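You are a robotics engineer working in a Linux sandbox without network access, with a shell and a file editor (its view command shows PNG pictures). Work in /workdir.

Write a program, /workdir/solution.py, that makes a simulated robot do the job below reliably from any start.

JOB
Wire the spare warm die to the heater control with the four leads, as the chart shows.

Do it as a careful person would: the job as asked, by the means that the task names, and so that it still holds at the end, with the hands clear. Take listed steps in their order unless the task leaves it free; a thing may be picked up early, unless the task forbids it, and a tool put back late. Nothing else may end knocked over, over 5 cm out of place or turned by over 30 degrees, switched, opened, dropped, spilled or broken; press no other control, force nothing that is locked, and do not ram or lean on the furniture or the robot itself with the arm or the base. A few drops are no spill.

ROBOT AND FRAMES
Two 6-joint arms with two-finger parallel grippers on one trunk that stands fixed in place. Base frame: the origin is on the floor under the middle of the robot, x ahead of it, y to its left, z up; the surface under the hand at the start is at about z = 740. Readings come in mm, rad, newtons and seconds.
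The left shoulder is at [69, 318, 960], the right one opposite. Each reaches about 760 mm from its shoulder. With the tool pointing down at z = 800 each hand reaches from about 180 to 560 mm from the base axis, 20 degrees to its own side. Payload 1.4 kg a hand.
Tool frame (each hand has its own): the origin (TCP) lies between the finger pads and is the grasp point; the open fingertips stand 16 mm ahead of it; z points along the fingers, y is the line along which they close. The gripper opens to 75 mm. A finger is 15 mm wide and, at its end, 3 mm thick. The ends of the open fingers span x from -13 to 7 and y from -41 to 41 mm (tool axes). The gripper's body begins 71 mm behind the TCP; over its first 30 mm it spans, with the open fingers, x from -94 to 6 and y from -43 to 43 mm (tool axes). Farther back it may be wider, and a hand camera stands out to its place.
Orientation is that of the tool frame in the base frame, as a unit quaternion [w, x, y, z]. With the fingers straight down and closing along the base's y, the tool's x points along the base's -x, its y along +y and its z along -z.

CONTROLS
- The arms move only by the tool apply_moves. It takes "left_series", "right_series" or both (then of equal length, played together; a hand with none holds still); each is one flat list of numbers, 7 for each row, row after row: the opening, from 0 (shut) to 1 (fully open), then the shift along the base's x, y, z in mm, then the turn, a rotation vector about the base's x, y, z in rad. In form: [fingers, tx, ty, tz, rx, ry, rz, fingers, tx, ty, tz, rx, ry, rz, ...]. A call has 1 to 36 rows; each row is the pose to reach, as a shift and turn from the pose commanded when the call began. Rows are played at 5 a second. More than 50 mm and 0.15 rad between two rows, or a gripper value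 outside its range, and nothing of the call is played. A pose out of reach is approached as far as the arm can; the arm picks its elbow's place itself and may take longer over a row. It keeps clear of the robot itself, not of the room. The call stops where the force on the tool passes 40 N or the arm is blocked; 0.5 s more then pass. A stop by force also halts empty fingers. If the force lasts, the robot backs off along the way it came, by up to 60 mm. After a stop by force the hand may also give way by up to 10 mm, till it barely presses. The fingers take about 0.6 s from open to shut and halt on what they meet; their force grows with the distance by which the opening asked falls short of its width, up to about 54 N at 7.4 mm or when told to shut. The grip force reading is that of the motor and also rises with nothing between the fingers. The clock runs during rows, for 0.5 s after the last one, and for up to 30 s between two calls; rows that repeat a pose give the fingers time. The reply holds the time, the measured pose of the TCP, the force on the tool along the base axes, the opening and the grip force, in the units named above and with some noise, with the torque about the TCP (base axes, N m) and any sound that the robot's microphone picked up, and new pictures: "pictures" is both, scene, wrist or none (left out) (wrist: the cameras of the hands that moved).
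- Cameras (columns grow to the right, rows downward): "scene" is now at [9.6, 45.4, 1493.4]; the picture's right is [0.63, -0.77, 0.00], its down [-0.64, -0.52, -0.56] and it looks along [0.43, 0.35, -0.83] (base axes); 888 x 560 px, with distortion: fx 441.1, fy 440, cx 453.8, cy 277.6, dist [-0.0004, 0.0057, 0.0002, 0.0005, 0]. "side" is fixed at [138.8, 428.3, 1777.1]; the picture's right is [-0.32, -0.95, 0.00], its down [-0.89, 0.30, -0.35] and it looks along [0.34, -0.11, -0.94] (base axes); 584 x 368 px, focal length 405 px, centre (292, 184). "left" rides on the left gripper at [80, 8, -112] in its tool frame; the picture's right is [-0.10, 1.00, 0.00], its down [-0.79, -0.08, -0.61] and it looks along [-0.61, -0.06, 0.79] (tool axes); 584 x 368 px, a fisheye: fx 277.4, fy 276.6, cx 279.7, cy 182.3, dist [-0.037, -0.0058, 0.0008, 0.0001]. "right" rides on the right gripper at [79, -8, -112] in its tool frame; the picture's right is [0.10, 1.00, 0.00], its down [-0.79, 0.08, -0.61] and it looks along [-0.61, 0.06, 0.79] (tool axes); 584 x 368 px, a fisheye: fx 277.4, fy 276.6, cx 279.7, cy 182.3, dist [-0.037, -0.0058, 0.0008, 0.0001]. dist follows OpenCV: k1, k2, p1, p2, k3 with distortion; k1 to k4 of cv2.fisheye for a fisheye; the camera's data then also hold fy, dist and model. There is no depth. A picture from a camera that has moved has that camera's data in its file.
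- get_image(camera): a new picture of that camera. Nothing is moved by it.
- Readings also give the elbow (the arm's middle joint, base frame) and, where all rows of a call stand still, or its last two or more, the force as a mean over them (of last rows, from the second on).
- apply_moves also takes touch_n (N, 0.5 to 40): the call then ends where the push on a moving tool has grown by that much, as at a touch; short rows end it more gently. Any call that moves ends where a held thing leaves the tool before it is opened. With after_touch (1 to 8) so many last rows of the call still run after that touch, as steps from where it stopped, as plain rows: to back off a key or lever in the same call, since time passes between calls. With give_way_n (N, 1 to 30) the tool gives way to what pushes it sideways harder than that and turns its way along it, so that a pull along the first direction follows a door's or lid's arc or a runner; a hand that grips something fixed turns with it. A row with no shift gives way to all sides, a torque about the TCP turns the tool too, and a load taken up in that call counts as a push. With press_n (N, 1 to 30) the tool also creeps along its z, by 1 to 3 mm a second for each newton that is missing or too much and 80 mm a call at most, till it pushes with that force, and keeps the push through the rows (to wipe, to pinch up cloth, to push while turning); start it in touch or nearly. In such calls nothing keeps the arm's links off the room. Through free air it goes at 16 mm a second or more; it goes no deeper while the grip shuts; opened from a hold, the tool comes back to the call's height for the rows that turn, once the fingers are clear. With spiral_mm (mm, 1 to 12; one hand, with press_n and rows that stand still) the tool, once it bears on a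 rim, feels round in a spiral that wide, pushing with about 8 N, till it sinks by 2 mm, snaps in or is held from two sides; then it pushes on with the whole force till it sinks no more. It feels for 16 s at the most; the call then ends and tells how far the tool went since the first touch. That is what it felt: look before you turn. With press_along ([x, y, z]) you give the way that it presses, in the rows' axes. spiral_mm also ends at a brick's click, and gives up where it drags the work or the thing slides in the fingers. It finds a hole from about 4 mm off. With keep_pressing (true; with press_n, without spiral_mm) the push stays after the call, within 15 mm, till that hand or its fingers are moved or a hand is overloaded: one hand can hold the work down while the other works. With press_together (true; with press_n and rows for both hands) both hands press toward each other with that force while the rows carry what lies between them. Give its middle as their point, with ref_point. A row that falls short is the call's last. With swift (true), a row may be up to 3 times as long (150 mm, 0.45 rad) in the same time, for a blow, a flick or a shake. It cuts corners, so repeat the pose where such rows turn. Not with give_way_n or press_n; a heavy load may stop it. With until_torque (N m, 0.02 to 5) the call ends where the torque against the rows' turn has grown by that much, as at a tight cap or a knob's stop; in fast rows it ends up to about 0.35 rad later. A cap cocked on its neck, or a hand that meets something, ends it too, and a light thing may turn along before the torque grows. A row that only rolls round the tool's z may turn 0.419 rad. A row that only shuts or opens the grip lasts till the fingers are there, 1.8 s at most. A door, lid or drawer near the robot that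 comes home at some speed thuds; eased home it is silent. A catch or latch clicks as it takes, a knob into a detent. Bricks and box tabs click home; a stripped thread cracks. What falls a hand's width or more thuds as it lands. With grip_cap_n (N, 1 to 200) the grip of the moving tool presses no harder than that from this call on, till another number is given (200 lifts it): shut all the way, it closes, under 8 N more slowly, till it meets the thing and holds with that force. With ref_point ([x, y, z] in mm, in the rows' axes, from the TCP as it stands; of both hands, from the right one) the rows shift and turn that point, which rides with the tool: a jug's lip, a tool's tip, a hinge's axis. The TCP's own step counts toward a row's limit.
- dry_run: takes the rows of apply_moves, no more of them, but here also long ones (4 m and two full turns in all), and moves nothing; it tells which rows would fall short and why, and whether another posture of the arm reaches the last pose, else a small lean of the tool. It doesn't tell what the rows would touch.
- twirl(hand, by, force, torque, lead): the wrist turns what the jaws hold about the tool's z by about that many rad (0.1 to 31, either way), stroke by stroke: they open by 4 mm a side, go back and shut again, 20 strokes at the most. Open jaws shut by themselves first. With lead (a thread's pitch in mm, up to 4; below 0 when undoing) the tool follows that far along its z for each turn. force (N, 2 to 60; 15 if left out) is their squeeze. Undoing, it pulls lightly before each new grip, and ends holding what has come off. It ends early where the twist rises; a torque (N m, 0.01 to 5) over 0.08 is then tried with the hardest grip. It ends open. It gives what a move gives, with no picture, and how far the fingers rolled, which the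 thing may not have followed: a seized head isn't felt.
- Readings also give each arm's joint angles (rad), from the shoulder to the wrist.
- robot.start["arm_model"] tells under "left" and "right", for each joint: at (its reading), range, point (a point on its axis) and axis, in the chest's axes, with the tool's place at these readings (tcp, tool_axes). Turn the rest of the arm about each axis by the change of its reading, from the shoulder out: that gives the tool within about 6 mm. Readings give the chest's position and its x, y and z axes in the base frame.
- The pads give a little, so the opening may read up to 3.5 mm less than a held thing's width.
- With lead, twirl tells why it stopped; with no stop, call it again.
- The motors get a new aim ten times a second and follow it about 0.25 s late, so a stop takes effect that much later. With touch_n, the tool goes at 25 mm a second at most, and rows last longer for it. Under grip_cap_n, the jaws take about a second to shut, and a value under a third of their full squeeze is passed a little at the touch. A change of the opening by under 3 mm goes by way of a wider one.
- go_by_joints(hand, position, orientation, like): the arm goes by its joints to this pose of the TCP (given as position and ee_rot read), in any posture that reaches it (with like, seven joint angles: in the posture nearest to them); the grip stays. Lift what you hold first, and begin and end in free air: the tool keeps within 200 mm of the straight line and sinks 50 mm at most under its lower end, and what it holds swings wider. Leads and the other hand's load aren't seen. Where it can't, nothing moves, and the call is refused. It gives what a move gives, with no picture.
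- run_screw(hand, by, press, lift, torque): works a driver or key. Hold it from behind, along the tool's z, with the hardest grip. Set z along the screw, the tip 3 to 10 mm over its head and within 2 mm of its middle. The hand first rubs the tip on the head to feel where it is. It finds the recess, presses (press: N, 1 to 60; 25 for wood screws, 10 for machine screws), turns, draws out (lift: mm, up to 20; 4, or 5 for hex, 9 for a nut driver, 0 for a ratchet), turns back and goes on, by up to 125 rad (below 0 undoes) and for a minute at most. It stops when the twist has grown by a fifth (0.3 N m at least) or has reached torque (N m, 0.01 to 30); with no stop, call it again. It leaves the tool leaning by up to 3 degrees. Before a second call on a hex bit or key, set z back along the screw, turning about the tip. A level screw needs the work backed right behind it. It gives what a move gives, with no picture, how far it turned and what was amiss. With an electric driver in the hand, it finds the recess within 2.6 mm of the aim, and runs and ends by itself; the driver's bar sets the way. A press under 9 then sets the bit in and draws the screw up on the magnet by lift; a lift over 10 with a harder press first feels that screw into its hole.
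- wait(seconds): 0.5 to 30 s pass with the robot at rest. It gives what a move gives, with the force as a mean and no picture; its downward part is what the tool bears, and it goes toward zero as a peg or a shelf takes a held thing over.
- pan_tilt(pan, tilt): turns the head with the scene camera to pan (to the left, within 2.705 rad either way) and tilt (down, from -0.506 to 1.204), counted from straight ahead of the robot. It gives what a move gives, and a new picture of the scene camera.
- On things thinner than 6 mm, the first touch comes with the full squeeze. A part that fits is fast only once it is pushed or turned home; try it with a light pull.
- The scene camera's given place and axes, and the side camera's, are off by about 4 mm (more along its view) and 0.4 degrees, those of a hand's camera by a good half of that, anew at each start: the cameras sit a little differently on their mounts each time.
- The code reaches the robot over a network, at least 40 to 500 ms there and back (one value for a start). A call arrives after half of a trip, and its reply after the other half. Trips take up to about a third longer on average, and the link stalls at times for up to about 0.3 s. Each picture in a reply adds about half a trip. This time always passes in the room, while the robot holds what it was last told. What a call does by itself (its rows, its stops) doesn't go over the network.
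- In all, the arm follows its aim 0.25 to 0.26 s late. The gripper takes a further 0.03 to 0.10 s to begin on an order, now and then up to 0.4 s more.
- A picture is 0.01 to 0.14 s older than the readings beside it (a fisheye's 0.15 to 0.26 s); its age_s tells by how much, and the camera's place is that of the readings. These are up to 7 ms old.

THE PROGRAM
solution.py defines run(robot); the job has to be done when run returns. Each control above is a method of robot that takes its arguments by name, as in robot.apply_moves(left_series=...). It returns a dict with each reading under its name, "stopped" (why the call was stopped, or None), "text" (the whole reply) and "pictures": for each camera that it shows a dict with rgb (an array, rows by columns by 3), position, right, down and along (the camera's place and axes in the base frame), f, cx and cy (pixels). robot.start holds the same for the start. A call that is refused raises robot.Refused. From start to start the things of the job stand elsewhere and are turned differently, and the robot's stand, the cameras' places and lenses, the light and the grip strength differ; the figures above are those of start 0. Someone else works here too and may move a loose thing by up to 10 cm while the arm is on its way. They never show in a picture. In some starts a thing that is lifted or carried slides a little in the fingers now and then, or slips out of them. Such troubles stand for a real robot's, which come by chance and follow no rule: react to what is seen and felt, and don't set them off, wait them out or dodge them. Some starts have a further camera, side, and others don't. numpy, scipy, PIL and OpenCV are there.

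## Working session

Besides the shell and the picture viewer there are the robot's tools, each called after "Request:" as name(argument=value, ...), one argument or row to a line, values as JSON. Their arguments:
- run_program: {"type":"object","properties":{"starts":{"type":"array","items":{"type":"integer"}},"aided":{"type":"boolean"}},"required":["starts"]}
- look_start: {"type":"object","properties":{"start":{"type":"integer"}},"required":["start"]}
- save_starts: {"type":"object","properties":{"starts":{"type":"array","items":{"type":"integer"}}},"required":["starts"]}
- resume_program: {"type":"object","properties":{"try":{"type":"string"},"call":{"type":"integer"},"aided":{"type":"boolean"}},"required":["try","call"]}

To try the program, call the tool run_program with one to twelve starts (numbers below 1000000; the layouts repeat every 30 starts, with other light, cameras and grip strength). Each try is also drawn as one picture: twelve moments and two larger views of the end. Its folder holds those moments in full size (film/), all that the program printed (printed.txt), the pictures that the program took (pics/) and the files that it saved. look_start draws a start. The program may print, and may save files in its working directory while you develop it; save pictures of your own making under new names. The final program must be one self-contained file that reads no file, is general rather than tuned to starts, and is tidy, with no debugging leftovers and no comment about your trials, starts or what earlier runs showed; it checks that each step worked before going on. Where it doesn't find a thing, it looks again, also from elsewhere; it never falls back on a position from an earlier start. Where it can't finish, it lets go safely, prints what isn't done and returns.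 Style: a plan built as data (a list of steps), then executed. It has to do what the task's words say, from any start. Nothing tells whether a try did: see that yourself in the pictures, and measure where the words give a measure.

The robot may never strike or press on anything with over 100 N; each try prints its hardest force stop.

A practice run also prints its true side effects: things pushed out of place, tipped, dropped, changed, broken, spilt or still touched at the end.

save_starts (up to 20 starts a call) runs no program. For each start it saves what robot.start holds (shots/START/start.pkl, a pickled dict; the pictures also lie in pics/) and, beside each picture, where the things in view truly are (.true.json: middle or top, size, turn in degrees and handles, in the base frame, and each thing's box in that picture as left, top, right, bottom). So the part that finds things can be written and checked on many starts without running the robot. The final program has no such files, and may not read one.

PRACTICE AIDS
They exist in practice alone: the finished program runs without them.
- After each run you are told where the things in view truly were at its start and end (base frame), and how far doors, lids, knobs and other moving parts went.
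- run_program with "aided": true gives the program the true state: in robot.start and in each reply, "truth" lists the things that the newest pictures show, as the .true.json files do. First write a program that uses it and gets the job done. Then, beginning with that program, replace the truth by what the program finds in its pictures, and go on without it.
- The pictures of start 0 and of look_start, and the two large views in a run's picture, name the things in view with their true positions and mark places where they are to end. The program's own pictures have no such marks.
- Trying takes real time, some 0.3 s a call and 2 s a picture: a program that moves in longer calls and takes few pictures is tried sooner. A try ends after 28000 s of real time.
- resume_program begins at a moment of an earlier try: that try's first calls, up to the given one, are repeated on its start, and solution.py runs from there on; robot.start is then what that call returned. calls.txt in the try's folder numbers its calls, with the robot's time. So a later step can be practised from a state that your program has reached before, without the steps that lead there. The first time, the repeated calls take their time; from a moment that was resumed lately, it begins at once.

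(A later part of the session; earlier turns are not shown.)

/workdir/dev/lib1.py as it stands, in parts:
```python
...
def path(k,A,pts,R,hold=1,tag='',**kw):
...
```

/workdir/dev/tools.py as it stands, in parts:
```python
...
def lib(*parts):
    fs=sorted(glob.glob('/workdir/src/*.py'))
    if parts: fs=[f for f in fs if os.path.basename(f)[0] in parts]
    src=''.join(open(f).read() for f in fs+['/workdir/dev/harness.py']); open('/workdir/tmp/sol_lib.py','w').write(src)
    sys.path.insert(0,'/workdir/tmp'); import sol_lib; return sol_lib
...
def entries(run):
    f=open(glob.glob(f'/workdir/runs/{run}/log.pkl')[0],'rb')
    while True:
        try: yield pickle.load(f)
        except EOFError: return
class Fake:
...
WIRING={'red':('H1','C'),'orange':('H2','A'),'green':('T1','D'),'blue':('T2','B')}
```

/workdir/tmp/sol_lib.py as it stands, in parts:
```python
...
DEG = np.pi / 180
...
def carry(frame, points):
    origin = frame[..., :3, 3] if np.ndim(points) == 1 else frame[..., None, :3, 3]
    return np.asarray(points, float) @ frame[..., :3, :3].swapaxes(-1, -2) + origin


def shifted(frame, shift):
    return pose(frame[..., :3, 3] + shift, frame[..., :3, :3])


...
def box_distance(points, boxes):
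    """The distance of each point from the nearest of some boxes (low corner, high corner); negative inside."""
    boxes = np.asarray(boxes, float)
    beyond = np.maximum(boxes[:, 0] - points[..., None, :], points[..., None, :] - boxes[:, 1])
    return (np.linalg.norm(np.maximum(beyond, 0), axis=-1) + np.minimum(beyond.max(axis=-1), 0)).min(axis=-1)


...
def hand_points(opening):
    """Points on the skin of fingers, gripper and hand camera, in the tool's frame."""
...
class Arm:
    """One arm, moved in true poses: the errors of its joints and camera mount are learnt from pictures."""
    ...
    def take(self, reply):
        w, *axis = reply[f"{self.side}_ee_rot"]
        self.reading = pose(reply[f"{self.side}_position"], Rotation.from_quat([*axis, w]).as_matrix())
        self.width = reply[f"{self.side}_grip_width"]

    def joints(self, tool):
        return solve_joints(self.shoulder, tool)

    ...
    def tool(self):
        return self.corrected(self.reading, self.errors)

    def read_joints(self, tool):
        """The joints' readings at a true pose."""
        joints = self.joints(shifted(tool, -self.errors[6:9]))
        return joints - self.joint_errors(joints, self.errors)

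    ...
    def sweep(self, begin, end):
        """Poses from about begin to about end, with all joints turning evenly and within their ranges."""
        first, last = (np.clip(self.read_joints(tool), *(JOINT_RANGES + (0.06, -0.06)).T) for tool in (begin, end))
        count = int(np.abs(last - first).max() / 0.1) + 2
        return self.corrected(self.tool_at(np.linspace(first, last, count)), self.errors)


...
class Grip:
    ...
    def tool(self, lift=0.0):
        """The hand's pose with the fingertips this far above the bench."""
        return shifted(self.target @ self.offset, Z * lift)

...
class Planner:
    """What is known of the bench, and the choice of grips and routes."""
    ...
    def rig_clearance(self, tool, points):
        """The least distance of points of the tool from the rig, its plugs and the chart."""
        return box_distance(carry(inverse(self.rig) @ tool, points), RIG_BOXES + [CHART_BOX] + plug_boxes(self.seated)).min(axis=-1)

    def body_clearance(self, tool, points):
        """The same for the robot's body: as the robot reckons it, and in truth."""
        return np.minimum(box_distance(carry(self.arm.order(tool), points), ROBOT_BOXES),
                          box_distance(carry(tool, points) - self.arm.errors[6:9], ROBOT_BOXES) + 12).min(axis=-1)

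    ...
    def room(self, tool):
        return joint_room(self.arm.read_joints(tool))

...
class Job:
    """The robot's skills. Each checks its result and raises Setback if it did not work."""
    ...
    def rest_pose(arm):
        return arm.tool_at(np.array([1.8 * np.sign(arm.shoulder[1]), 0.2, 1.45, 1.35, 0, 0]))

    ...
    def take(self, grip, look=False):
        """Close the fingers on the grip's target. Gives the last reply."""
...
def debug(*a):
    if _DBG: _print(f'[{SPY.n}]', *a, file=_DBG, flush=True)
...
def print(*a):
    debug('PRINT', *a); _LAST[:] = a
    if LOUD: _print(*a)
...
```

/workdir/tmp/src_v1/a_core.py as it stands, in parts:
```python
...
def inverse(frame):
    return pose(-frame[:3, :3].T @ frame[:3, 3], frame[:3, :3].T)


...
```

View /workdir/tmp/a.png

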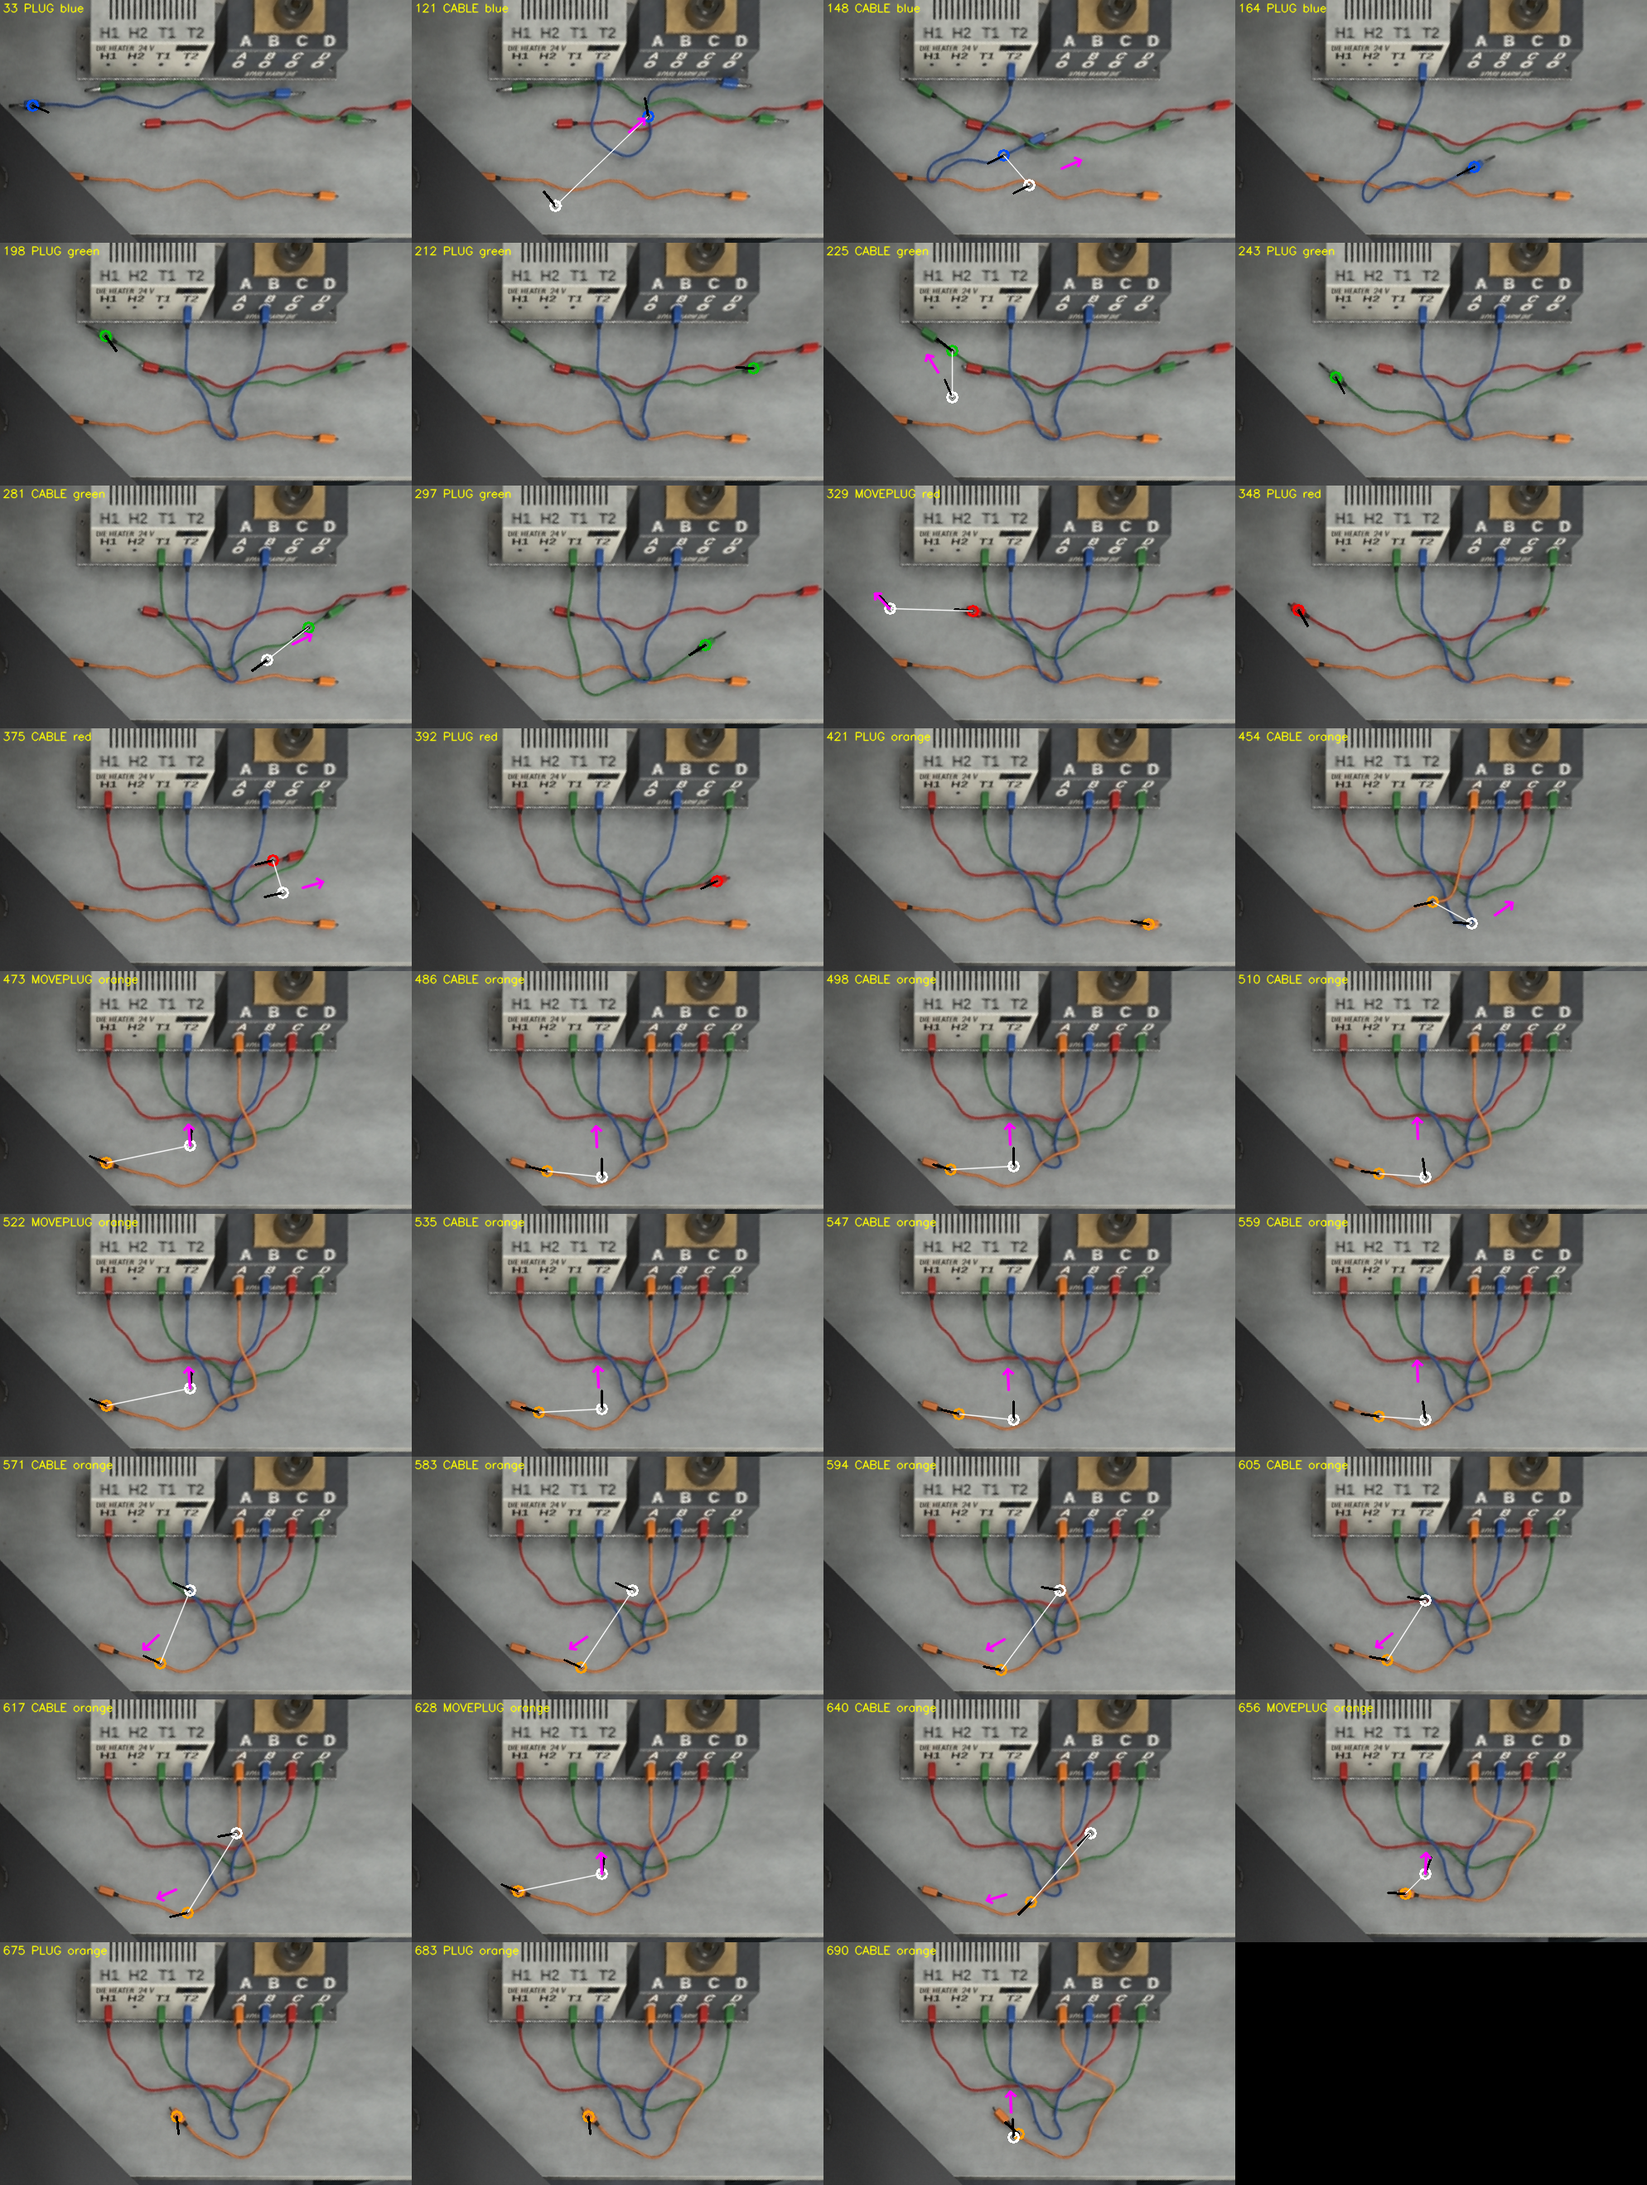

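```bash
cd /workdir && f=runs/023_start19/debug.txt; seg(){ awk -F'[][]' -v a=$2 -v b=$3 '$2>=a && $2<=b' $1 | cut -c1-${4:-260}; }; seg $f 44 121 110 | awk 'NR<16 || NR%6==0'; seg $f 198 222; seg $f 473 494 330; seg $f 675 690
```

```text
[44]      refit [ 2.6 -1.3 -2.1] [-0.  -1.8  0.2] 1.0 2.7
[47]       push 0.0 [-30.3   0.8  -0.3] ([440.0, 196.0, 788.0], 87)
[48]       push 0 [-26.1   1.9   0.6] ([442.0, 199.0, 788.0], 87)
[49]       push 0 [-23.8   0.9   0.8] ([444.0, 200.0, 788.0], 87)
[50]       push 0 [-22.7   0.8   0. ] ([445.0, 201.0, 788.0], 87)
[51]       push 3 [-19.9   0.6  -0.1] ([447.0, 201.0, 787.0], 87)
[52]       push 3 [-15.    0.2  -0.5] ([451.0, 205.0, 787.0], 87)
[53]       push 3 [-13.7   1.   -0.6] ([452.0, 206.0, 787.0], 87)
[54]       push 6 [-12.3   1.5  -0.3] ([452.0, 206.0, 787.0], 87)
[55]       push 9 [-10.2   2.3  -0.6] ([453.0, 207.0, 787.0], 87)
[56]       push 9 [-7.8  2.3 -0.5] ([455.0, 209.0, 787.0], 87)
[57]       push 9 [-5.9  2.3 -0.4] ([456.0, 210.0, 787.0], 87)
[58]       push 9 [-5.3  2.4 -0.2] ([456.0, 211.0, 787.0], 86)
[59]       push 12 [-4.2  3.5 -0. ] ([457.0, 211.0, 787.0], 86)
[60]       push 15 [-3.2  4.2 -0.1] ([457.0, 211.0, 787.0], 86)
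[63]       push 0 [-6.2 -0.2 -0.7] ([457.0, 211.0, 787.0], 87)
[69]       push -7.5 [-16.9  -3.4  -2. ] ([454.0, 207.0, 786.0], 88)
[77]       push 0 [-23.9   0.2   1.3] ([445.0, 198.0, 792.0], 88)
[83]       push 15 [-19.1   5.    1.9] ([445.0, 199.0, 792.0], 87)
[89]       push -0.0 [-35.7  -2.3   0.6] ([438.0, 190.0, 791.0], 88)
[97]       push 0 [-21.8   2.4  -0.4] ([444.0, 201.0, 786.0], 88)
[103]       push 4 [-10.3   2.4   0.6] ([453.0, 207.0, 786.0], 87)
[109]       push 16 [-0.   5.9  1. ] ([458.0, 212.0, 786.0], 88)
[114]       push 15 [11.   5.3 -0.1] ([466.0, 220.0, 785.0], 89)
[198] survey {'red': (2, 44), 'orange': (2, 43), 'green': (2, 38), 'blue': (0, 47)}
[198] gap T2 1.5 -0.0 1.25
[198] gap B 1.2 -1.8 1.27
[198]   PLUG green [-32. 194.  60.] -> T1 style 37 -23 -24 (0.94, 0.0)
[201]      plug seen [ 4.4  4.6 -2.8] 4 1.27 0.98
[202]      plug seen [0.5 2.5 0.1] 1 1.23 0.94
[204]    !! stopped stopped in row 4 (left hand): the force on the tool passed its limit at 40 N (the readings are from after the stop); the commanded pose is now the measured one
[204]      down [0.3 1.  4.8]
[205]      shut 13.8
[205]      held [-1.9  0.5 -9.6] 0.4 roll 0
[205] PRINT Setback: the green plug does not sit well in the fingers
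[207]    !! stopped stopped in row 1 (left hand): the force on the tool passed its limit at 40 N (the readings are from after the stop); the commanded pose is now the measured one
[208]    .. left hand out of reach, approached as far as the arm can: row 3 (row 3: joint 6 at its end (1 is at the shoulder); short by 5.0 mm and 0.0 rad)
[212] survey {'red': (2, 46), 'orange': (2, 45), 'green': (2, 41), 'blue': (0, 47)}
[212] gap T2 1.5 -0.0 1.25
[212] gap B 1.2 -1.8 1.27
[212]   PLUG green [ -94. -266.  -81.] -> D style 37 23 -12 (1.46, 0.56)
[212] route risk 8.8
[216]    off [-3.6  6.2 -8.2]
[217]      plug seen [ 1.1 -3.3 -1.3] 4 1.27 0.93
[218]      plug seen [ 5.2 -2.6  0. ] 2 1.04 0.98
[218] PRINT Setback: there is no room for the hand at the green lead
[218] route risk 114.5
[220]    !! stopped stopped in row 9 (left hand): the force on the tool passed its limit at 40 N (the readings are from after the stop); the commanded pose is now the measured one
[220] PRINT Setback: the arm did not get where it was sent
[220] route risk 99.7
[473] survey {'red': (0, 42), 'orange': (1, 50), 'green': (0, 41), 'blue': (0, 43)}
[473] gap C 0.5 -2.5 1.28
[473] gap H1 0.8 0.7 1.29
[473] gap A 2.9 -2.1 1.21
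[473] gap D 1.9 -2.5 1.25
[473] gap T1 2.2 -0.7 1.27
[473] gap T2 2.2 -0.7 1.25
[473] gap B 1.2 -1.8 1.27
[473]   MOVEPLUG orange [-223.  192.   69.] -> [-190.   30.   -6.] expect [-189.   30.    5.] style 0 -23 180 (0.66, 1.23, [1]) plugs [array([-223.,  192.,   69.])]
[473] route risk 9.7
[481]    .. left hand out of reach, approached as far as the arm can: row 9 (row 9: the arm would meet the robot's body; short by 6.0 mm and 0.035 rad)
[481]    off [-109.4  206.3  117.7]
[482]    .. left hand out of reach, approached as far as the arm can: row 1 (row 1: the arm would meet the robot's body; short by 23.0 mm and 0.105 rad)
[482] PRINT Setback: the arm did not get where it was sent
[486] survey {'red': (0, 45), 'orange': (1, 51), 'green': (0, 41), 'blue': (0, 44)}
[486] gap C 0.5 -2.5 1.27
[486] gap H1 0.8 0.7 1.29
[486] gap A 2.9 -2.1 1.21
[486] gap D 1.9 -2.5 1.25
[486] gap T1 2.2 -0.7 1.27
[486] gap T2 2.2 -0.7 1.25
[486] gap B 1.2 -1.8 1.27
[486]   CABLE orange [-240.  136.   76.] -> [-250.   30.    1.] expect [-192.   40.    2.] style 0 -15 180 (1.06, 1.32, [60]) plugs [array([-224.,  193.,   66.])]
[486] route risk 12.5
[493]    .. left hand out of reach, approached as far as the arm can: row 14 (row 14: the arm would meet the robot's body; short by 11.0 mm and 0.052 rad)
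[493]    off [-137.2  257.1  127.6]
[494]    .. left hand out of reach, approached as far as the arm can: row 1 (row 1: the arm would meet the robot's body; short by 21.0 mm and 0.087 rad)
[494] PRINT Setback: the arm did not get where it was sent
[675] survey {'red': (0, 44), 'orange': (1, 47), 'green': (0, 38), 'blue': (0, 45)}
[675] gap C 0.5 -2.5 1.27
[675] gap H1 2.2 0.7 1.29
[675] gap A 2.9 -2.1 1.21
[675] gap D 1.9 -2.5 1.26
[675] gap T1 2.2 -0.7 1.27
[675] gap T2 2.2 -0.7 1.26
[675] gap B 1.2 -1.8 1.27
[675]   PLUG orange [-189.   55.   39.] -> H2 style 37 0 -35 (0.9, 0.0)
[675] route risk 9.8
[678]      plug seen [ 4.7  5.7 -3.2] 9 1.3 1.0
[679]      plug seen [0.5 1.8 0.8] 1 1.28 0.98
[679] PRINT Setback: there is no room for the hand at the orange lead
[679] route risk 8.6
[683] survey {'red': (0, 44), 'orange': (1, 47), 'green': (0, 38), 'blue': (0, 46)}
[683] gap C 0.5 -2.5 1.28
[683] gap H1 2.2 0.7 1.29
[683] gap A 2.6 -1.8 1.21
[683] gap D 1.9 -2.5 1.26
[683] gap T1 2.2 -0.7 1.26
[683] gap T2 2.2 -0.7 1.25
[683] gap B 1.2 -1.8 1.27
[683]   PLUG orange [-189.   55.   39.] -> H2 style 37 0 -35 (2.1, 1.2)
[683] route risk 9.6
[685]    .. left hand out of reach, approached as far as the arm can: row 17 (row 17: the arm would meet the robot's body; short by 29.0 mm and 0.035 rad)
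[685]    off [-164.9  249.3  120. ]
[686]    .. left hand out of reach, approached as far as the arm can: row 1 (row 1: the arm would meet the robot's body; short by 34.0 mm and 0.07 rad)
[686] PRINT Setback: the arm did not get where it was sent
[690] survey {'red': (0, 42), 'orange': (1, 45), 'green': (0, 39), 'blue': (0, 44)}
[690] gap C 0.5 -2.5 1.27
[690] gap H1 2.2 0.7 1.29
[690] gap A 2.9 -2.1 1.21
[690] gap D 1.9 -2.5 1.25
[690] gap T1 2.2 -0.7 1.27
[690] gap T2 2.2 -0.7 1.25
[690] gap B 1.9 -1.1 1.27
[690]   CABLE orange [-224.   20.   47.] -> [-230.   30.    2.] expect [-181.   35.    1.] style 15 0 180 (0.24, 0.95, [51]) plugs [array([-189.,   55.,   39.])]
[690] route risk 13.6
```

```bash
cd /workdir && cat > dev/seg <<'E'
#!/bin/bash
awk -F'[][]' -v a=$2 -v b=$3 '$2>=a && $2<=b' /workdir/runs/$1/debug.txt | grep -v "gap [A-DHT]" | cut -c1-${4:-240}
E
chmod +x dev/seg; dev/seg 023_start15 98 110; dev/seg 023_start15 161 168;  dev/seg 023_start15 276 283;  dev/seg 023_start15 368 495 | head -30; dev/seg 023_start15 543 554; dev/seg 023_start15 625 633; dev/seg 023_start15 656 673
```

```text
[98] survey {'red': (2, 45), 'orange': (2, 48), 'green': (0, 43), 'blue': (2, 35)}
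[98]   PLUG red [ 22. 304.  73.] -> H1 style 30 -23 0 (0.94, 0.0)
[100]      plug seen [ 0.6  5.2 -2. ] -3 1.29 1.0
[101]      plug seen [0.3 2.8 1.7] 2 1.08 1.0
[103]    !! stopped stopped in row 4 (left hand): the force on the tool passed its limit at 40 N (the readings are from after the stop); the commanded pose is now the measured one
[103]      down [0.3 0.3 5.2]
[104]      shut 13.6
[104]      held [-1.1 -0.2 -9.1] 0.93 roll 35
[104] PRINT Setback: the red plug does not sit well in the fingers
[106]    !! stopped stopped in row 2 (left hand): the force on the tool passed its limit at 40 N (the readings are from after the stop); the commanded pose is now the measured one
[110] survey {'red': (2, 48), 'orange': (2, 45), 'green': (0, 44), 'blue': (2, 35)}
[110]   MOVEPLUG red [ 27. 296.  67.] -> [-110.  420.  127.] expect [-110.  421.  118.] [-101.  -47.  -91.] style 0 0 0 (1.55, 3.84, [504, 1]) plugs [array([ -96., -162.,  -86.]), array([ 27., 296.,  67.])]
[161] survey {'red': (1, 28), 'orange': (2, 52), 'green': (0, 43), 'blue': (1, 45)}
[161]   PLUG blue [-85. 215.  88.] -> T2 style 37 0 -35 (1.36, 0.0)
[164]      plug seen [-1.2  8.  -2.2] 4 1.29 0.94
[165]    .. left hand out of reach, approached as far as the arm can: row 4 (row 4: the arm would meet the robot's body; short by 4.0 mm and 0.0 rad)
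[165]      plug seen [-0.3  0.8 -0. ] 1 1.28 0.94
[166]    .. left hand out of reach, approached as far as the arm can: row 1 (row 1: the arm would meet the robot's body; short by 5.0 mm and 0.035 rad)
[167]    .. left hand out of reach, approached as far as the arm can: row 1 (row 1: the arm would meet the robot's body; short by 7.0 mm and 0.0 rad)
[167]      down [-1.1  0.6 24.4]
[168]      shut 0.0
[168] PRINT Setback: the blue lead is not properly in the fingers
[276] survey {'red': (0, 33), 'orange': (1, 58), 'green': (0, 36), 'blue': (0, 43)}
[276]   CABLE orange [-242.   46.   76.] -> [-190.  -30.  -14.] expect [-118.  -36.   -4.] style 0 -15 180 (1.45, 1.13, [73]) plugs [array([-219.,  114.,   73.])]
[276] route risk 13.9
[282]    .. left hand out of reach, approached as far as the arm can: row 14 (row 14: the arm would meet the robot's body; short by 14.0 mm and 0.07 rad)
[282]    off [-131.   246.3  135.3]
[283]    .. left hand out of reach, approached as far as the arm can: row 1 (row 1: the arm would meet the robot's body; short by 22.0 mm and 0.105 rad)
[283] PRINT Setback: the arm did not get where it was sent
[368] survey {'red': (1, 24), 'orange': (1, 58), 'green': (0, 39), 'blue': (0, 38)}
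[368]   CABLE red [-130.  128.   87.] -> [-130.  150.   57.] expect [-120.  -45.  -76.] [-179.  428.  100.] style 0 -15 180 (1.85, 5.43, [198, 304]) plugs [array([-115.,  -66.,  -71.])]
[372]      cable seen [-1.2 -0.7] -6
[373]      cable seen [-0.1 -0. ] -1
[375]      down [-0.3  0.   2.5]
[376]      shut 2.4
[386] survey {'red': (1, 25), 'orange': (1, 54), 'green': (0, 35), 'blue': (0, 40)}
[386]   CABLE red [-126.  146.   85.] -> [-130.  150.   55.] expect [-121.  -52.  -78.] [-160.  441.   98.] style 0 -15 180 (2.0, 3.95, [205, 297]) plugs [array([-120.,  -56.,  -77.])]
[390]      cable seen [-1.7 -2.6] -5
[391]      cable seen [-0.2 -0.1] -1
[393]      down [-0.2  1.1  2.4]
[394]      shut 2.4
[404] survey {'red': (1, 25), 'orange': (1, 54), 'green': (0, 39), 'blue': (0, 41)}
[404]   CABLE red [-132.  130.   80.] -> [-130.  150.   50.] expect [-127.  -34.  -78.] [-142.  444.   93.] style 0 -8 180 (2.64, 4.02, [187, 315]) plugs [array([-123.,  -53.,  -77.])]
[408]      cable seen [-3.2 -1.8] -7
[409]      cable seen [ 0.  -1.1] 0
[411]      down [0.1 0.5 2.6]
[412]      shut 2.4
[422] survey {'red': (1, 25), 'orange': (1, 61), 'green': (0, 38), 'blue': (0, 41)}
[422]   CABLE red [-128.  146.   81.] -> [-130.  150.   51.] expect [-139.  -46.  -93.] [-150.  449.   95.] style 0 -15 180 (2.8, 3.82, [198, 304]) plugs [array([-139.,  -49.,  -98.])]
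[426]      cable seen [-4.7 -2.5] -7
[427]      cable seen [-0.2 -1.2] -1
[429]      down [-0.8 -1.1  2.2]
[430]      shut 2.4
[440] survey {'red': (1, 22), 'orange': (1, 57), 'green': (0, 35), 'blue': (0, 43)}
[440]   CABLE red [-126.  164.   89.] -> [-90. 180.  59.] expect [-143.  -21.  -94.] [-143.  449.   94.] style 0 -23 180 (3.34, 4.32, [216, 286]) plugs [array([-145.,  -48.,  -95.])]
[445]      cable seen [-3.8 -3.5] -7
[446]      cable seen [-0.9  0.6] -1
[448]      down [-0.1 -0.5  2.5]
[449]      shut 2.4
[543] survey {'red': (1, 25), 'orange': (1, 53), 'green': (0, 31), 'blue': (0, 41)}
[543]   PLUG orange [-190.  -24.   43.] -> H2 style 37 0 -35 (1.07, 0.0)
[543] route risk 8.2
[546]      plug seen [ 0.1  5.7 -0.9] 8 1.3 0.98
[546] PRINT Setback: there is no room for the hand at the orange lead
[546] route risk 8.5
[550] survey {'red': (1, 24), 'orange': (1, 57), 'green': (0, 30), 'blue': (0, 41)}
[550]   PLUG orange [-190.  -24.   40.] -> H2 style 37 0 -35 (2.09, 1.2)
[550] route risk 9.7
[554]      plug seen [ 0.8  5.1 -0.9] 12 1.3 1.0
[554] PRINT Setback: there is no room for the hand at the orange lead
[554] route risk 9.8
[625] survey {'red': (1, 41), 'orange': (1, 53), 'green': (0, 44), 'blue': (0, 35)}
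[625]   PLUG red [-92. 257.  88.] -> H1 style 30 23 -24 (1.16, 0.0)
[628]      plug seen [-3.2  6.9 -0.7] -4 1.29 1.0
[629]      plug seen [-0.1  0.8  1. ] 2 1.28 0.96
[631]      down [-0.2 -2.4  3.5]
[632]      shut 12.8
[632]      held [ 1.5 -0.8 -9.2] 0.61 roll 35
[632] PRINT Setback: the red plug does not sit well in the fingers
[656] survey {'red': (1, 41), 'orange': (1, 49), 'green': (0, 42), 'blue': (0, 46)}
[656]   PLUG red [-162. -210.  -53.] -> H1 style 30 0 0 (0.0, 0.0)
[656] route risk 11.6
[659]      plug seen [-5.   0.7  4.7] 6 1.24 0.81
[660]      plug seen [-6.1  0.1  4.2] -7 1.12 0.86
[662]      down [-6.6  2.6 -4.6]
[663]      shut 6.8
[663] PRINT Setback: the red lead is not properly in the fingers
[666] route risk 10.6
[670] survey {'red': (1, 42), 'orange': (1, 46), 'green': (0, 40), 'blue': (0, 43)}
[670]   PLUG red [-162. -210.  -56.] -> H1 style 30 0 0 (1.2, 1.2)
[670] route risk 11.7
[672]    .. left hand out of reach, approached as far as the arm can: row 10 (row 10: the arm would meet the robot's body; short by 4.0 mm and 0.017 rad)
[672]    off [-310.1  393.8  153.8]
[673]    .. left hand out of reach, approached as far as the arm can: row 1 (row 1: the arm would meet the robot's body; short by 32.0 mm and 0.087 rad)
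[673] PRINT Setback: the arm did not get where it was sent
[673] route risk 10.8
```

```bash
cd /workdir && cat >> dev/tools.py <<'E'
def state(S,run,upto):
    """planner and arm as they were after call upto; and the log entries by call"""
    log={}
    for n,t,d in entries(run):
        if n>upto+12: break
        if t=='start': arm=S.Arm(Fake(d),'left')
        elif t=='survey':
            if n<=upto: sv=d
        else:
            log[n]=(t,)+d
            if n<=upto and 'left_position' in d[1] and t!='dry_run': arm.take(d[1]); arm.aim=arm.reading
    arm.errors=sv[1]; p=S.Planner(arm,sv[0],WIRING); p.seated=sv[2]
    return p,arm,log
E
cat > tmp/g1.py <<'E'
import sys; sys.path.insert(0,'dev')
from tools import *
S=lib(); DEG=S.DEG; np.set_printoptions(precision=2,suppress=True,linewidth=170)
def dense(op):
    P=S.hand_points(op); from scipy.spatial import ConvexHull
    out=[]
    for sel in (P[(P[:,2]>-50)&(P[:,1]>0)],P[(P[:,2]>-50)&(P[:,1]<0)],P[(P[:,2]<-50)&(P[:,0]<10)],P[P[:,0]>50]):
        i,j=np.triu_indices(len(sel),1); out+= [sel[i]*s+sel[j]*(1-s) for s in np.linspace(0,1,9)]
    return np.vstack(out)
for run,ns in (('023_start19',(203,204,205,206,207)),('023_start15',(102,103,104,105,106,164,165,166,167,631)),('021_start15',(199,418,420))):
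    for n in ns:
        p,arm,log=state(S,run,n); r=log[n][2]; op=round(arm.width)
        D=dense(op); d=S.box_distance(S.carry(S.inverse(p.rig)@arm.tool,D),S.RIG_BOXES)
        B=S.box_distance(S.carry(arm.reading,S.hand_points(op)),S.ROBOT_BOXES)
        print(run,n,r['left_contact_force'],'w',arm.width,'rig %.0f dense %.0f'%(p.rig_clearance(arm.tool,S.hand_points(op)),d.min()),D[d.argmin()],'body %.0f read %.0f'%(p.body_clearance(arm.tool,S.hand_points(op)),B.min()),S.hand_points(op)[B.argmin()],arm.joints(arm.reading),'z %.1f'%arm.tool[2,3])
for n in (218,387):
    p,arm,log=state(S,'023_start19',n); print(arm.joints(arm.reading),arm.tool[:3,3])
    goal=S.Job.rest_pose(arm); pts=S.hand_points(25)
    for lift in (0,70,180):
        first,last=(S.shifted(e,S.Z*max(0,870+lift-e[2,3])) for e in (arm.tool,goal)); sw=arm.sweep(first,last)
        print(lift,arm.read_joints(first),sw[0,:3,3],p.rig_clearance(sw,pts).min(),p.body_clearance(sw,pts).min(),sw[:,2,3].min(),p.room(sw).min())
E
python3 tmp/g1.py; dev/seg 023_start19 375 392
```

```text
023_start19 203 [-0.9, 0.6, 0.4] w 34.0 rig 12 dense 7 [-55.25 -33.75 -23.38] body 80 read 80 [  -4.   40. -180.] [-0.33  0.17  2.71 -0.02 -0.76 -1.93] z 777.7
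023_start19 204 [-0.9, 0.5, 0.5] w 34.0 rig 12 dense 5 [-65.5  -36.5  -31.25] body 74 read 74 [  -4.   40. -220.] [-0.33  0.24  2.71 -0.08 -0.76 -1.94] z 765.3
023_start19 205 [-1.6, 0.1, 3.4] w 13.8 rig 17 dense 11 [-65.5  -26.5  -31.25] body 75 read 75 [  -4.   40. -220.] [-0.33  0.24  2.71 -0.08 -0.77 -1.94] z 766.9
023_start19 206 [-4.1, 0.5, 8.9] w 13.8 rig 16 dense 11 [-65.5  -26.5  -31.25] body 75 read 75 [  -4.   40. -220.] [-0.33  0.24  2.71 -0.09 -0.77 -1.94] z 766.4
023_start19 207 [-0.3, -0.8, 2.4] w 24.8 rig 14 dense 9 [-65.5  -32.   -31.25] body 72 read 72 [  -4.   40. -220.] [-0.34  0.26  2.71 -0.1  -0.77 -1.95] z 763.5
023_start15 102 [0.3, -0.3, -0.2] w 24.8 rig 21 dense 21 [  70.  -23. -103.] body 26 read 27 [ -27.33   43.   -101.  ] [ 0.79  0.03  2.93 -0.43 -0.35 -1.28] z 777.6
023_start15 103 [0.9, -1.0, 0.5] w 24.8 rig 19 dense 19 [  70.  -23. -103.] body 28 read 29 [ -27.33   43.   -101.  ] [ 0.79  0.13  2.93 -0.53 -0.35 -1.28] z 766.6
023_start15 104 [-1.1, -1.8, 5.2] w 13.6 rig 18 dense 18 [  70.  -23. -103.] body 28 read 29 [ -27.33   43.   -101.  ] [ 0.79  0.12  2.93 -0.53 -0.36 -1.29] z 768.4
023_start15 105 [-3.0, -3.6, 13.4] w 13.6 rig 16 dense 16 [  70.  -23. -103.] body 30 read 30 [  -4.   40. -140.] [ 0.79  0.14  2.94 -0.57 -0.37 -1.29] z 767.9
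023_start15 106 [2.0, 1.2, -2.1] w 25.2 rig 16 dense 16 [  70.  -23. -103.] body 29 read 30 [  -4.   40. -140.] [ 0.79  0.15  2.93 -0.57 -0.37 -1.29] z 766.8
023_start15 164 [-0.7, 0.4, 2.0] w 38.0 rig 49 dense 44 [-55.25 -35.75 -23.38] body 23 read 23 [-55.17  44.   -47.  ] [-0.09 -0.06  2.71  0.59 -0.6  -1.9 ] z 803.5
023_start15 165 [0.4, 0.9, 3.3] w 38.0 rig 38 dense 34 [-75.75 -41.25 -39.12] body 10 read 10 [-86.  44. -47.] [-0.04  0.07  2.76  0.43 -0.61 -1.92] z 777.4
023_start15 166 [-0.1, -0.5, 0.9] w 38.0 rig 38 dense 34 [-75.75 -41.25 -39.12] body 10 read 10 [-86.  44. -47.] [-0.04  0.08  2.75  0.43 -0.61 -1.92] z 777.6
023_start15 167 [-0.8, 0.4, 2.4] w 38.0 rig 38 dense 34 [-75.75 -41.25 -39.12] body 10 read 10 [-86.  44. -47.] [-0.04  0.08  2.75  0.43 -0.61 -1.92] z 777.6
023_start15 631 [-0.4, -1.1, 7.5] w 33.6 rig 14 dense 10 [-69.  -43.  -78.5] body 13 read 17 [-49.  37. -33.] [ 0.29  0.36  2.52  0.61 -0.5  -1.63] z 767.1
021_start15 199 [-1.7, -1.9, 10.7] w 24.8 rig 13 dense 13 [  6.5 -15.5  16. ] body 20 read 20 [ -27.33   43.   -101.  ] [ 0.79  0.05  2.84 -0.11 -0.2  -1.46] z 764.3
021_start15 418 [1.3, 0.1, 1.6] w 24.8 rig 25 dense 25 [  6. -43. -71.] body 15 read 16 [  6.  43. -71.] [ 0.92  0.19  2.49  0.52 -0.05 -1.  ] z 790.2
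021_start15 420 [0.2, -0.1, 0.9] w 24.8 rig 25 dense 25 [  6. -43. -71.] body 15 read 16 [  6.  43. -71.] [ 0.92  0.18  2.49  0.52 -0.05 -1.  ] z 790.2
[-0.7   1.35  0.59  0.41 -0.3   0.28] [618.44 -62.91 775.48]
0 [-0.7   1.35  0.23  0.77 -0.3   0.28] [553.88  -8.74 746.87] -159.9889704090621 151.19386702516718 746.8656614719952 0.06023577184235651
70 [-0.7   1.22  0.23  0.9  -0.3   0.28] [548.56  -4.27 810.35] -143.80800768754142 151.19386702516718 810.3480393240753 0.060233993552431864
180 [-0.7   1.04  0.23  1.08 -0.3   0.28] [531.05  10.44 896.39] -113.70504500063342 161.50442701408994 896.3943616904778 0.06023109215413114
[-0.69  1.13  0.83  0.82 -0.1  -0.17] [499.82 -27.73 787.91]
0 [-0.69  1.15  0.47  1.16 -0.1  -0.17] [477.56  -9.18 835.58] -114.14406833426494 151.19386702516718 835.5762341025069 0.06024831932266517
70 [-0.69  1.14  0.23  1.41 -0.1  -0.17] [432.85  28.11 848.78] -100.14872293851516 151.19386702516718 848.782317461177 0.060240817369569655
180 [-0.69  0.97  0.23  1.58 -0.1  -0.17] [430.33  30.22 923.32] -70.23205824222981 161.50442701408994 923.3228924910719 0.059211150498263754
[375] survey {'red': (1, 45), 'orange': (2, 47), 'green': (0, 47), 'blue': (0, 48)}
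[375]   CABLE red [-108. -132.  103.] -> [-170. -150.  103.] expect [-160. -190.  -75.] style 15 0 180 (0.19, 0.46, [41]) plugs [array([ -98., -172.,  -75.])]
[375] route risk 10.3
[378]      cable seen [-0.6 -1. ] -1
[379]      cable seen [-0.9  0.5] 0
[381]      down [0.8 0.3 2.1]
[382]      shut 2.8
[387] route risk 96.4
[392] survey {'red': (1, 38), 'orange': (2, 52), 'green': (0, 46), 'blue': (0, 48)}
[392]   PLUG red [-147. -195.  -75.] -> C style 37 0 12 (0.92, 0.79)
[392] route risk 13.3
```

```bash
cd /workdir && python3 dev/maps.py 023_start15 0 700 4; cat tmp/q4.py
```

```text
import sys; sys.path.insert(0,'dev')
from tools import *
run=sys.argv[1]; want=[int(a) for a in sys.argv[2:]]; ims=[]
for n,tag,d in entries(run):
    if n>max(want): break
    if tag in('apply_moves','get_image','pan_tilt') and n in want and d[1].get('pictures'):
        k,p=list(d[1]['pictures'].items())[0]; im=p['rgb'][:,:,::-1]; ims.append(label(cv2.resize(im,(666,420),interpolation=cv2.INTER_AREA if k=='scene' else cv2.INTER_CUBIC),str(n)))
sheet(ims,2 if len(ims)<=4 else 3)
```

View /workdir/tmp/a.png

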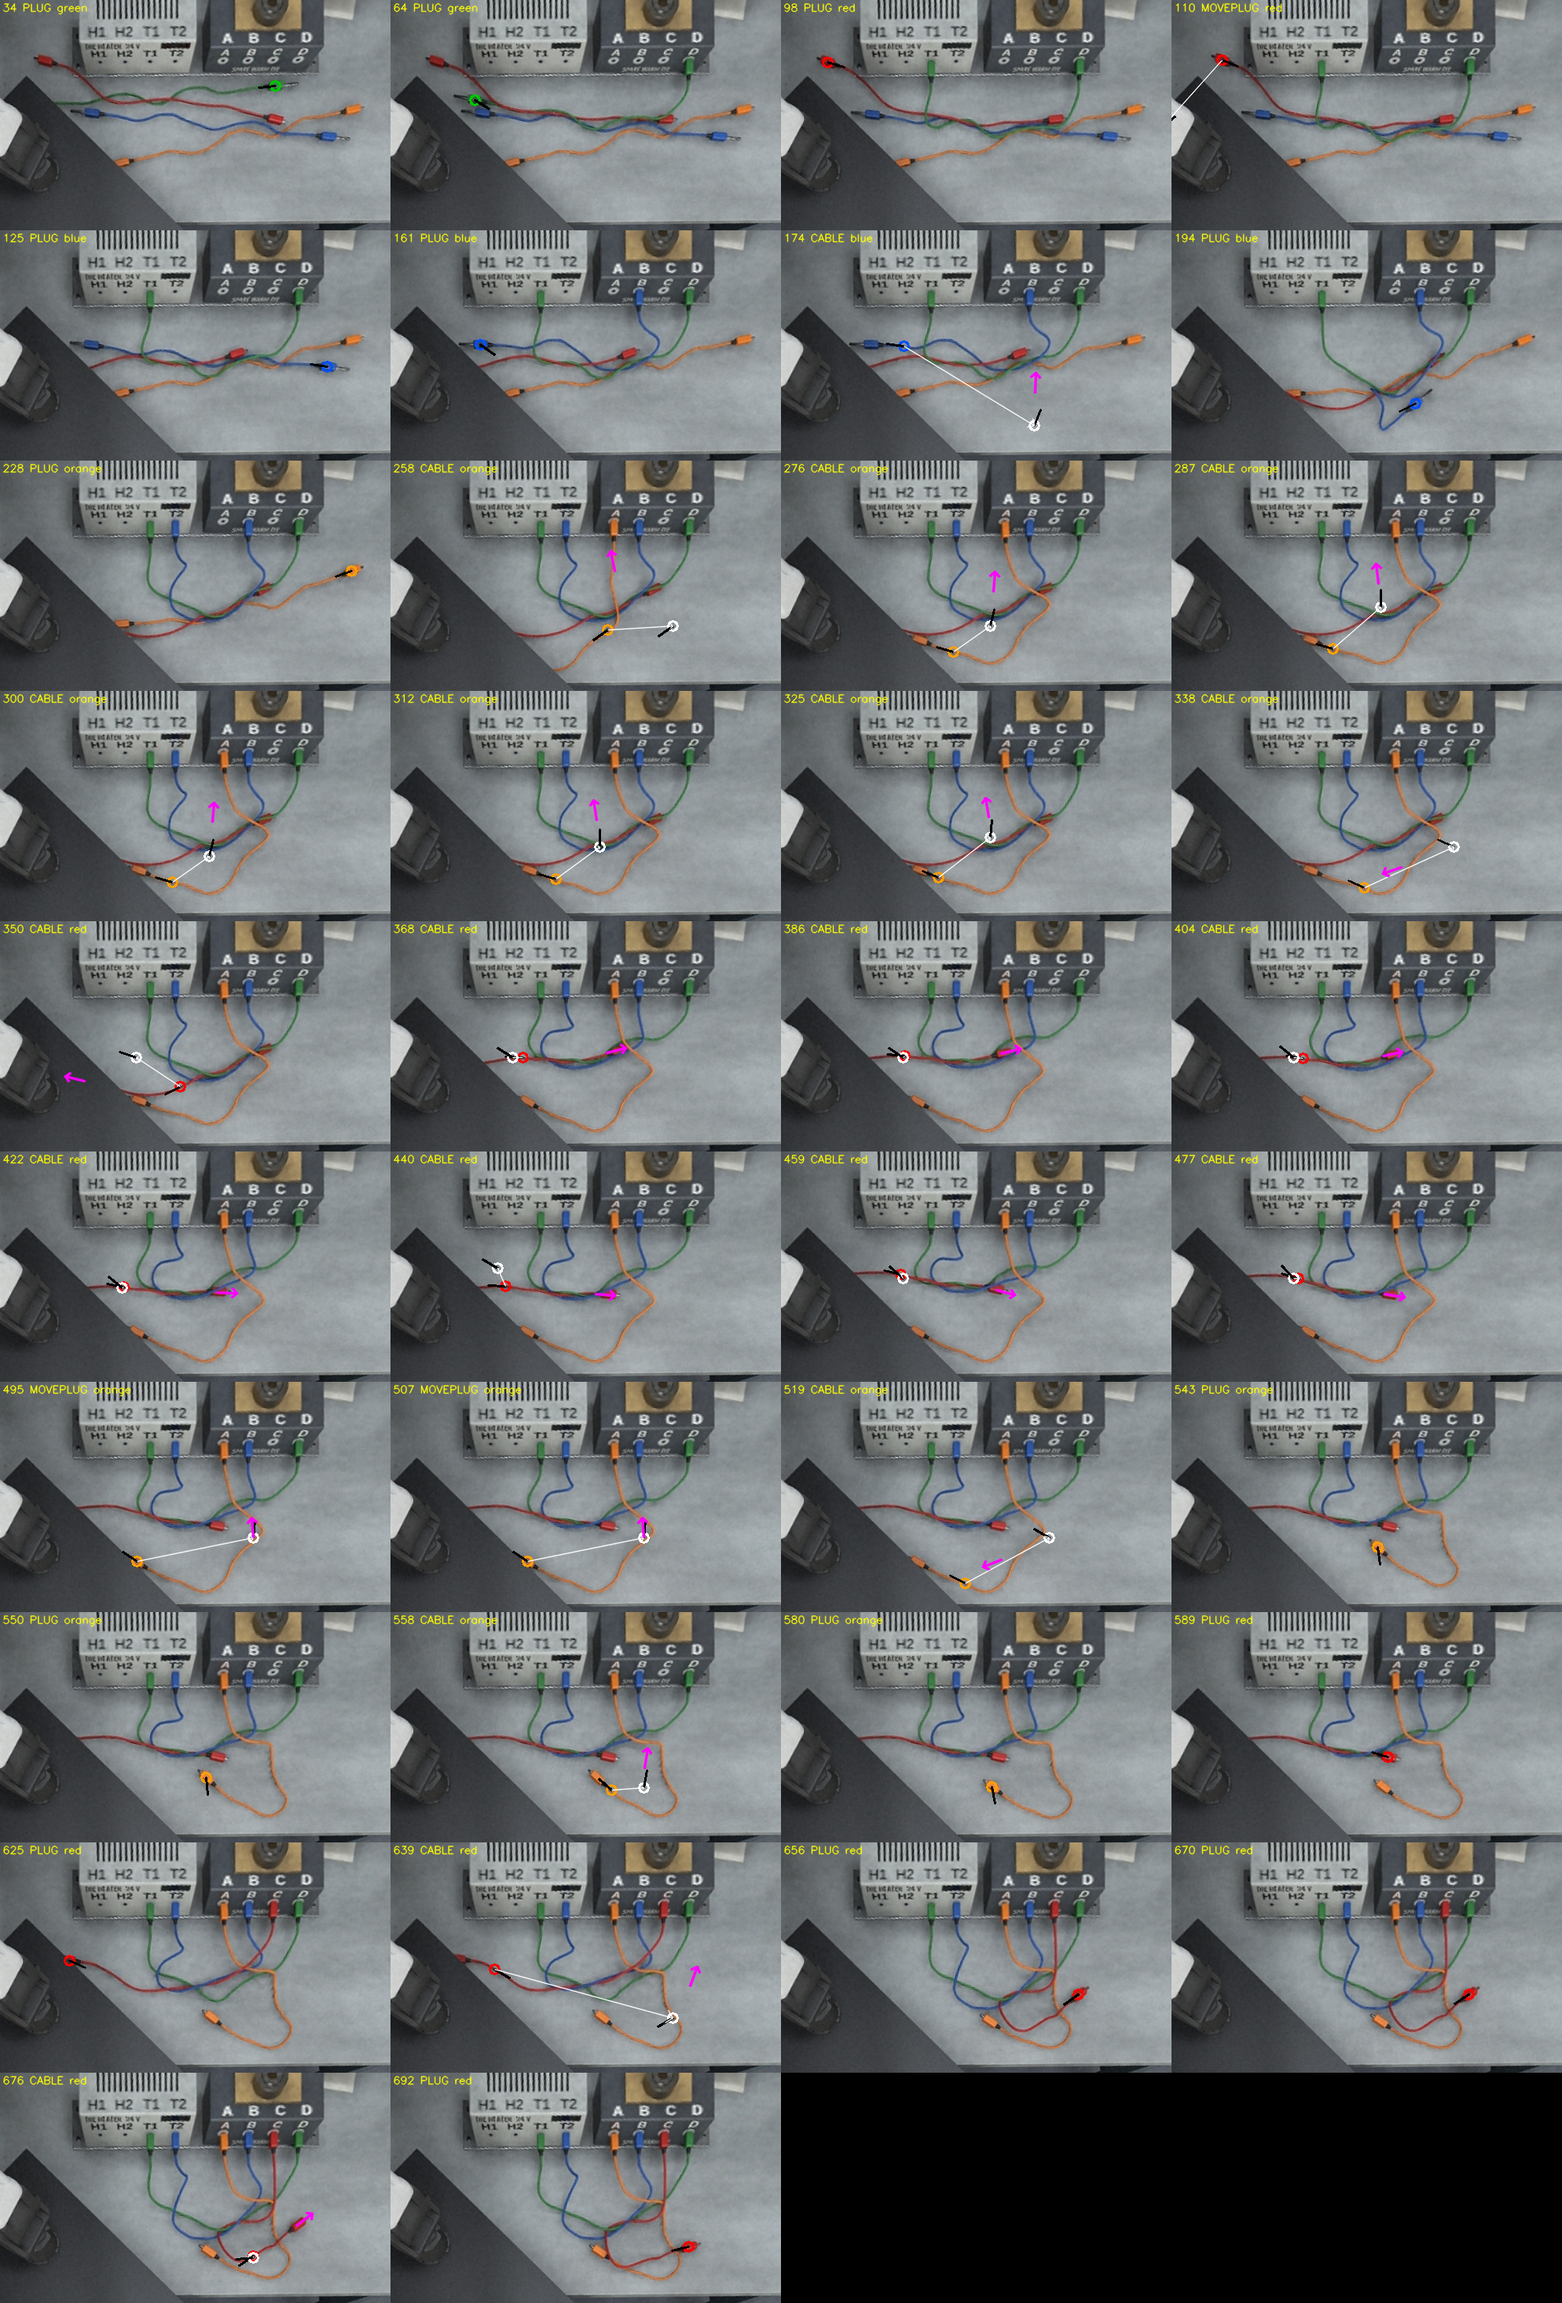

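```bash
cd /workdir && dev/seg 023_start15 258 258; dev/seg 023_start19 454 470;  python3 tmp/q4.py 023_start15 546 659 660 663; dev/seg 023_start15 692 700
```

```text
[258] survey {'red': (0, 31), 'orange': (1, 36), 'green': (0, 36), 'blue': (0, 42)}
[258]   CABLE orange [-198.  -46.  125.] -> [-190. -180.  125.] expect [-76. -60.  10.] style 15 0 180 (1.15, 3.14, [227]) plugs [array([ -32.,  -62., -167.])]
[258] route risk 12.0
[454] survey {'red': (0, 42), 'orange': (1, 40), 'green': (0, 41), 'blue': (0, 44)}
[454]   CABLE orange [-188.   16.  103.] -> [-230.  -60.   88.] expect [-213. -106.  -55.] style 15 0 180 (0.23, 0.54, [51]) plugs [array([-161.,  -25.,  -42.])]
[454] route risk 12.0
[457]      cable seen [-0.3 -0.2] -1
[458]      cable seen [ 1.1 -0.2] 0
[460]      down [0.3 0.4 1.7]
[461]      shut 2.8
[463]    off [15.1 21.5  0.6]
[467] route risk 9.4
[469]    !! stopped stopped in row 5 (left hand): the held thing left the tool; the commanded pose is now the measured one
[469]    .. stopped in row 5 (left hand): the held thing left the tool; the commanded pose is now the measured one
[469] PRINT Setback: the arm did not get where it was sent
[469] route risk 9.4
[692] survey {'red': (1, 42), 'orange': (1, 45), 'green': (0, 40), 'blue': (0, 42)}
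[692]   PLUG red [-207. -212.  -77.] -> H1 style 30 0 0 (0.0, 0.0)
[692] route risk 12.3
[696]      plug seen [-3.2  2.7  3.3] 2 1.28 1.0
[697]      plug seen [-2.3  1.2  2.4] 0 1.23 0.98
[699]      down [-2.3  1.6 -1.5]
[700]      shut 12.8
[700]      held [5.2 0.6 0.8] 0.65 roll 35
```

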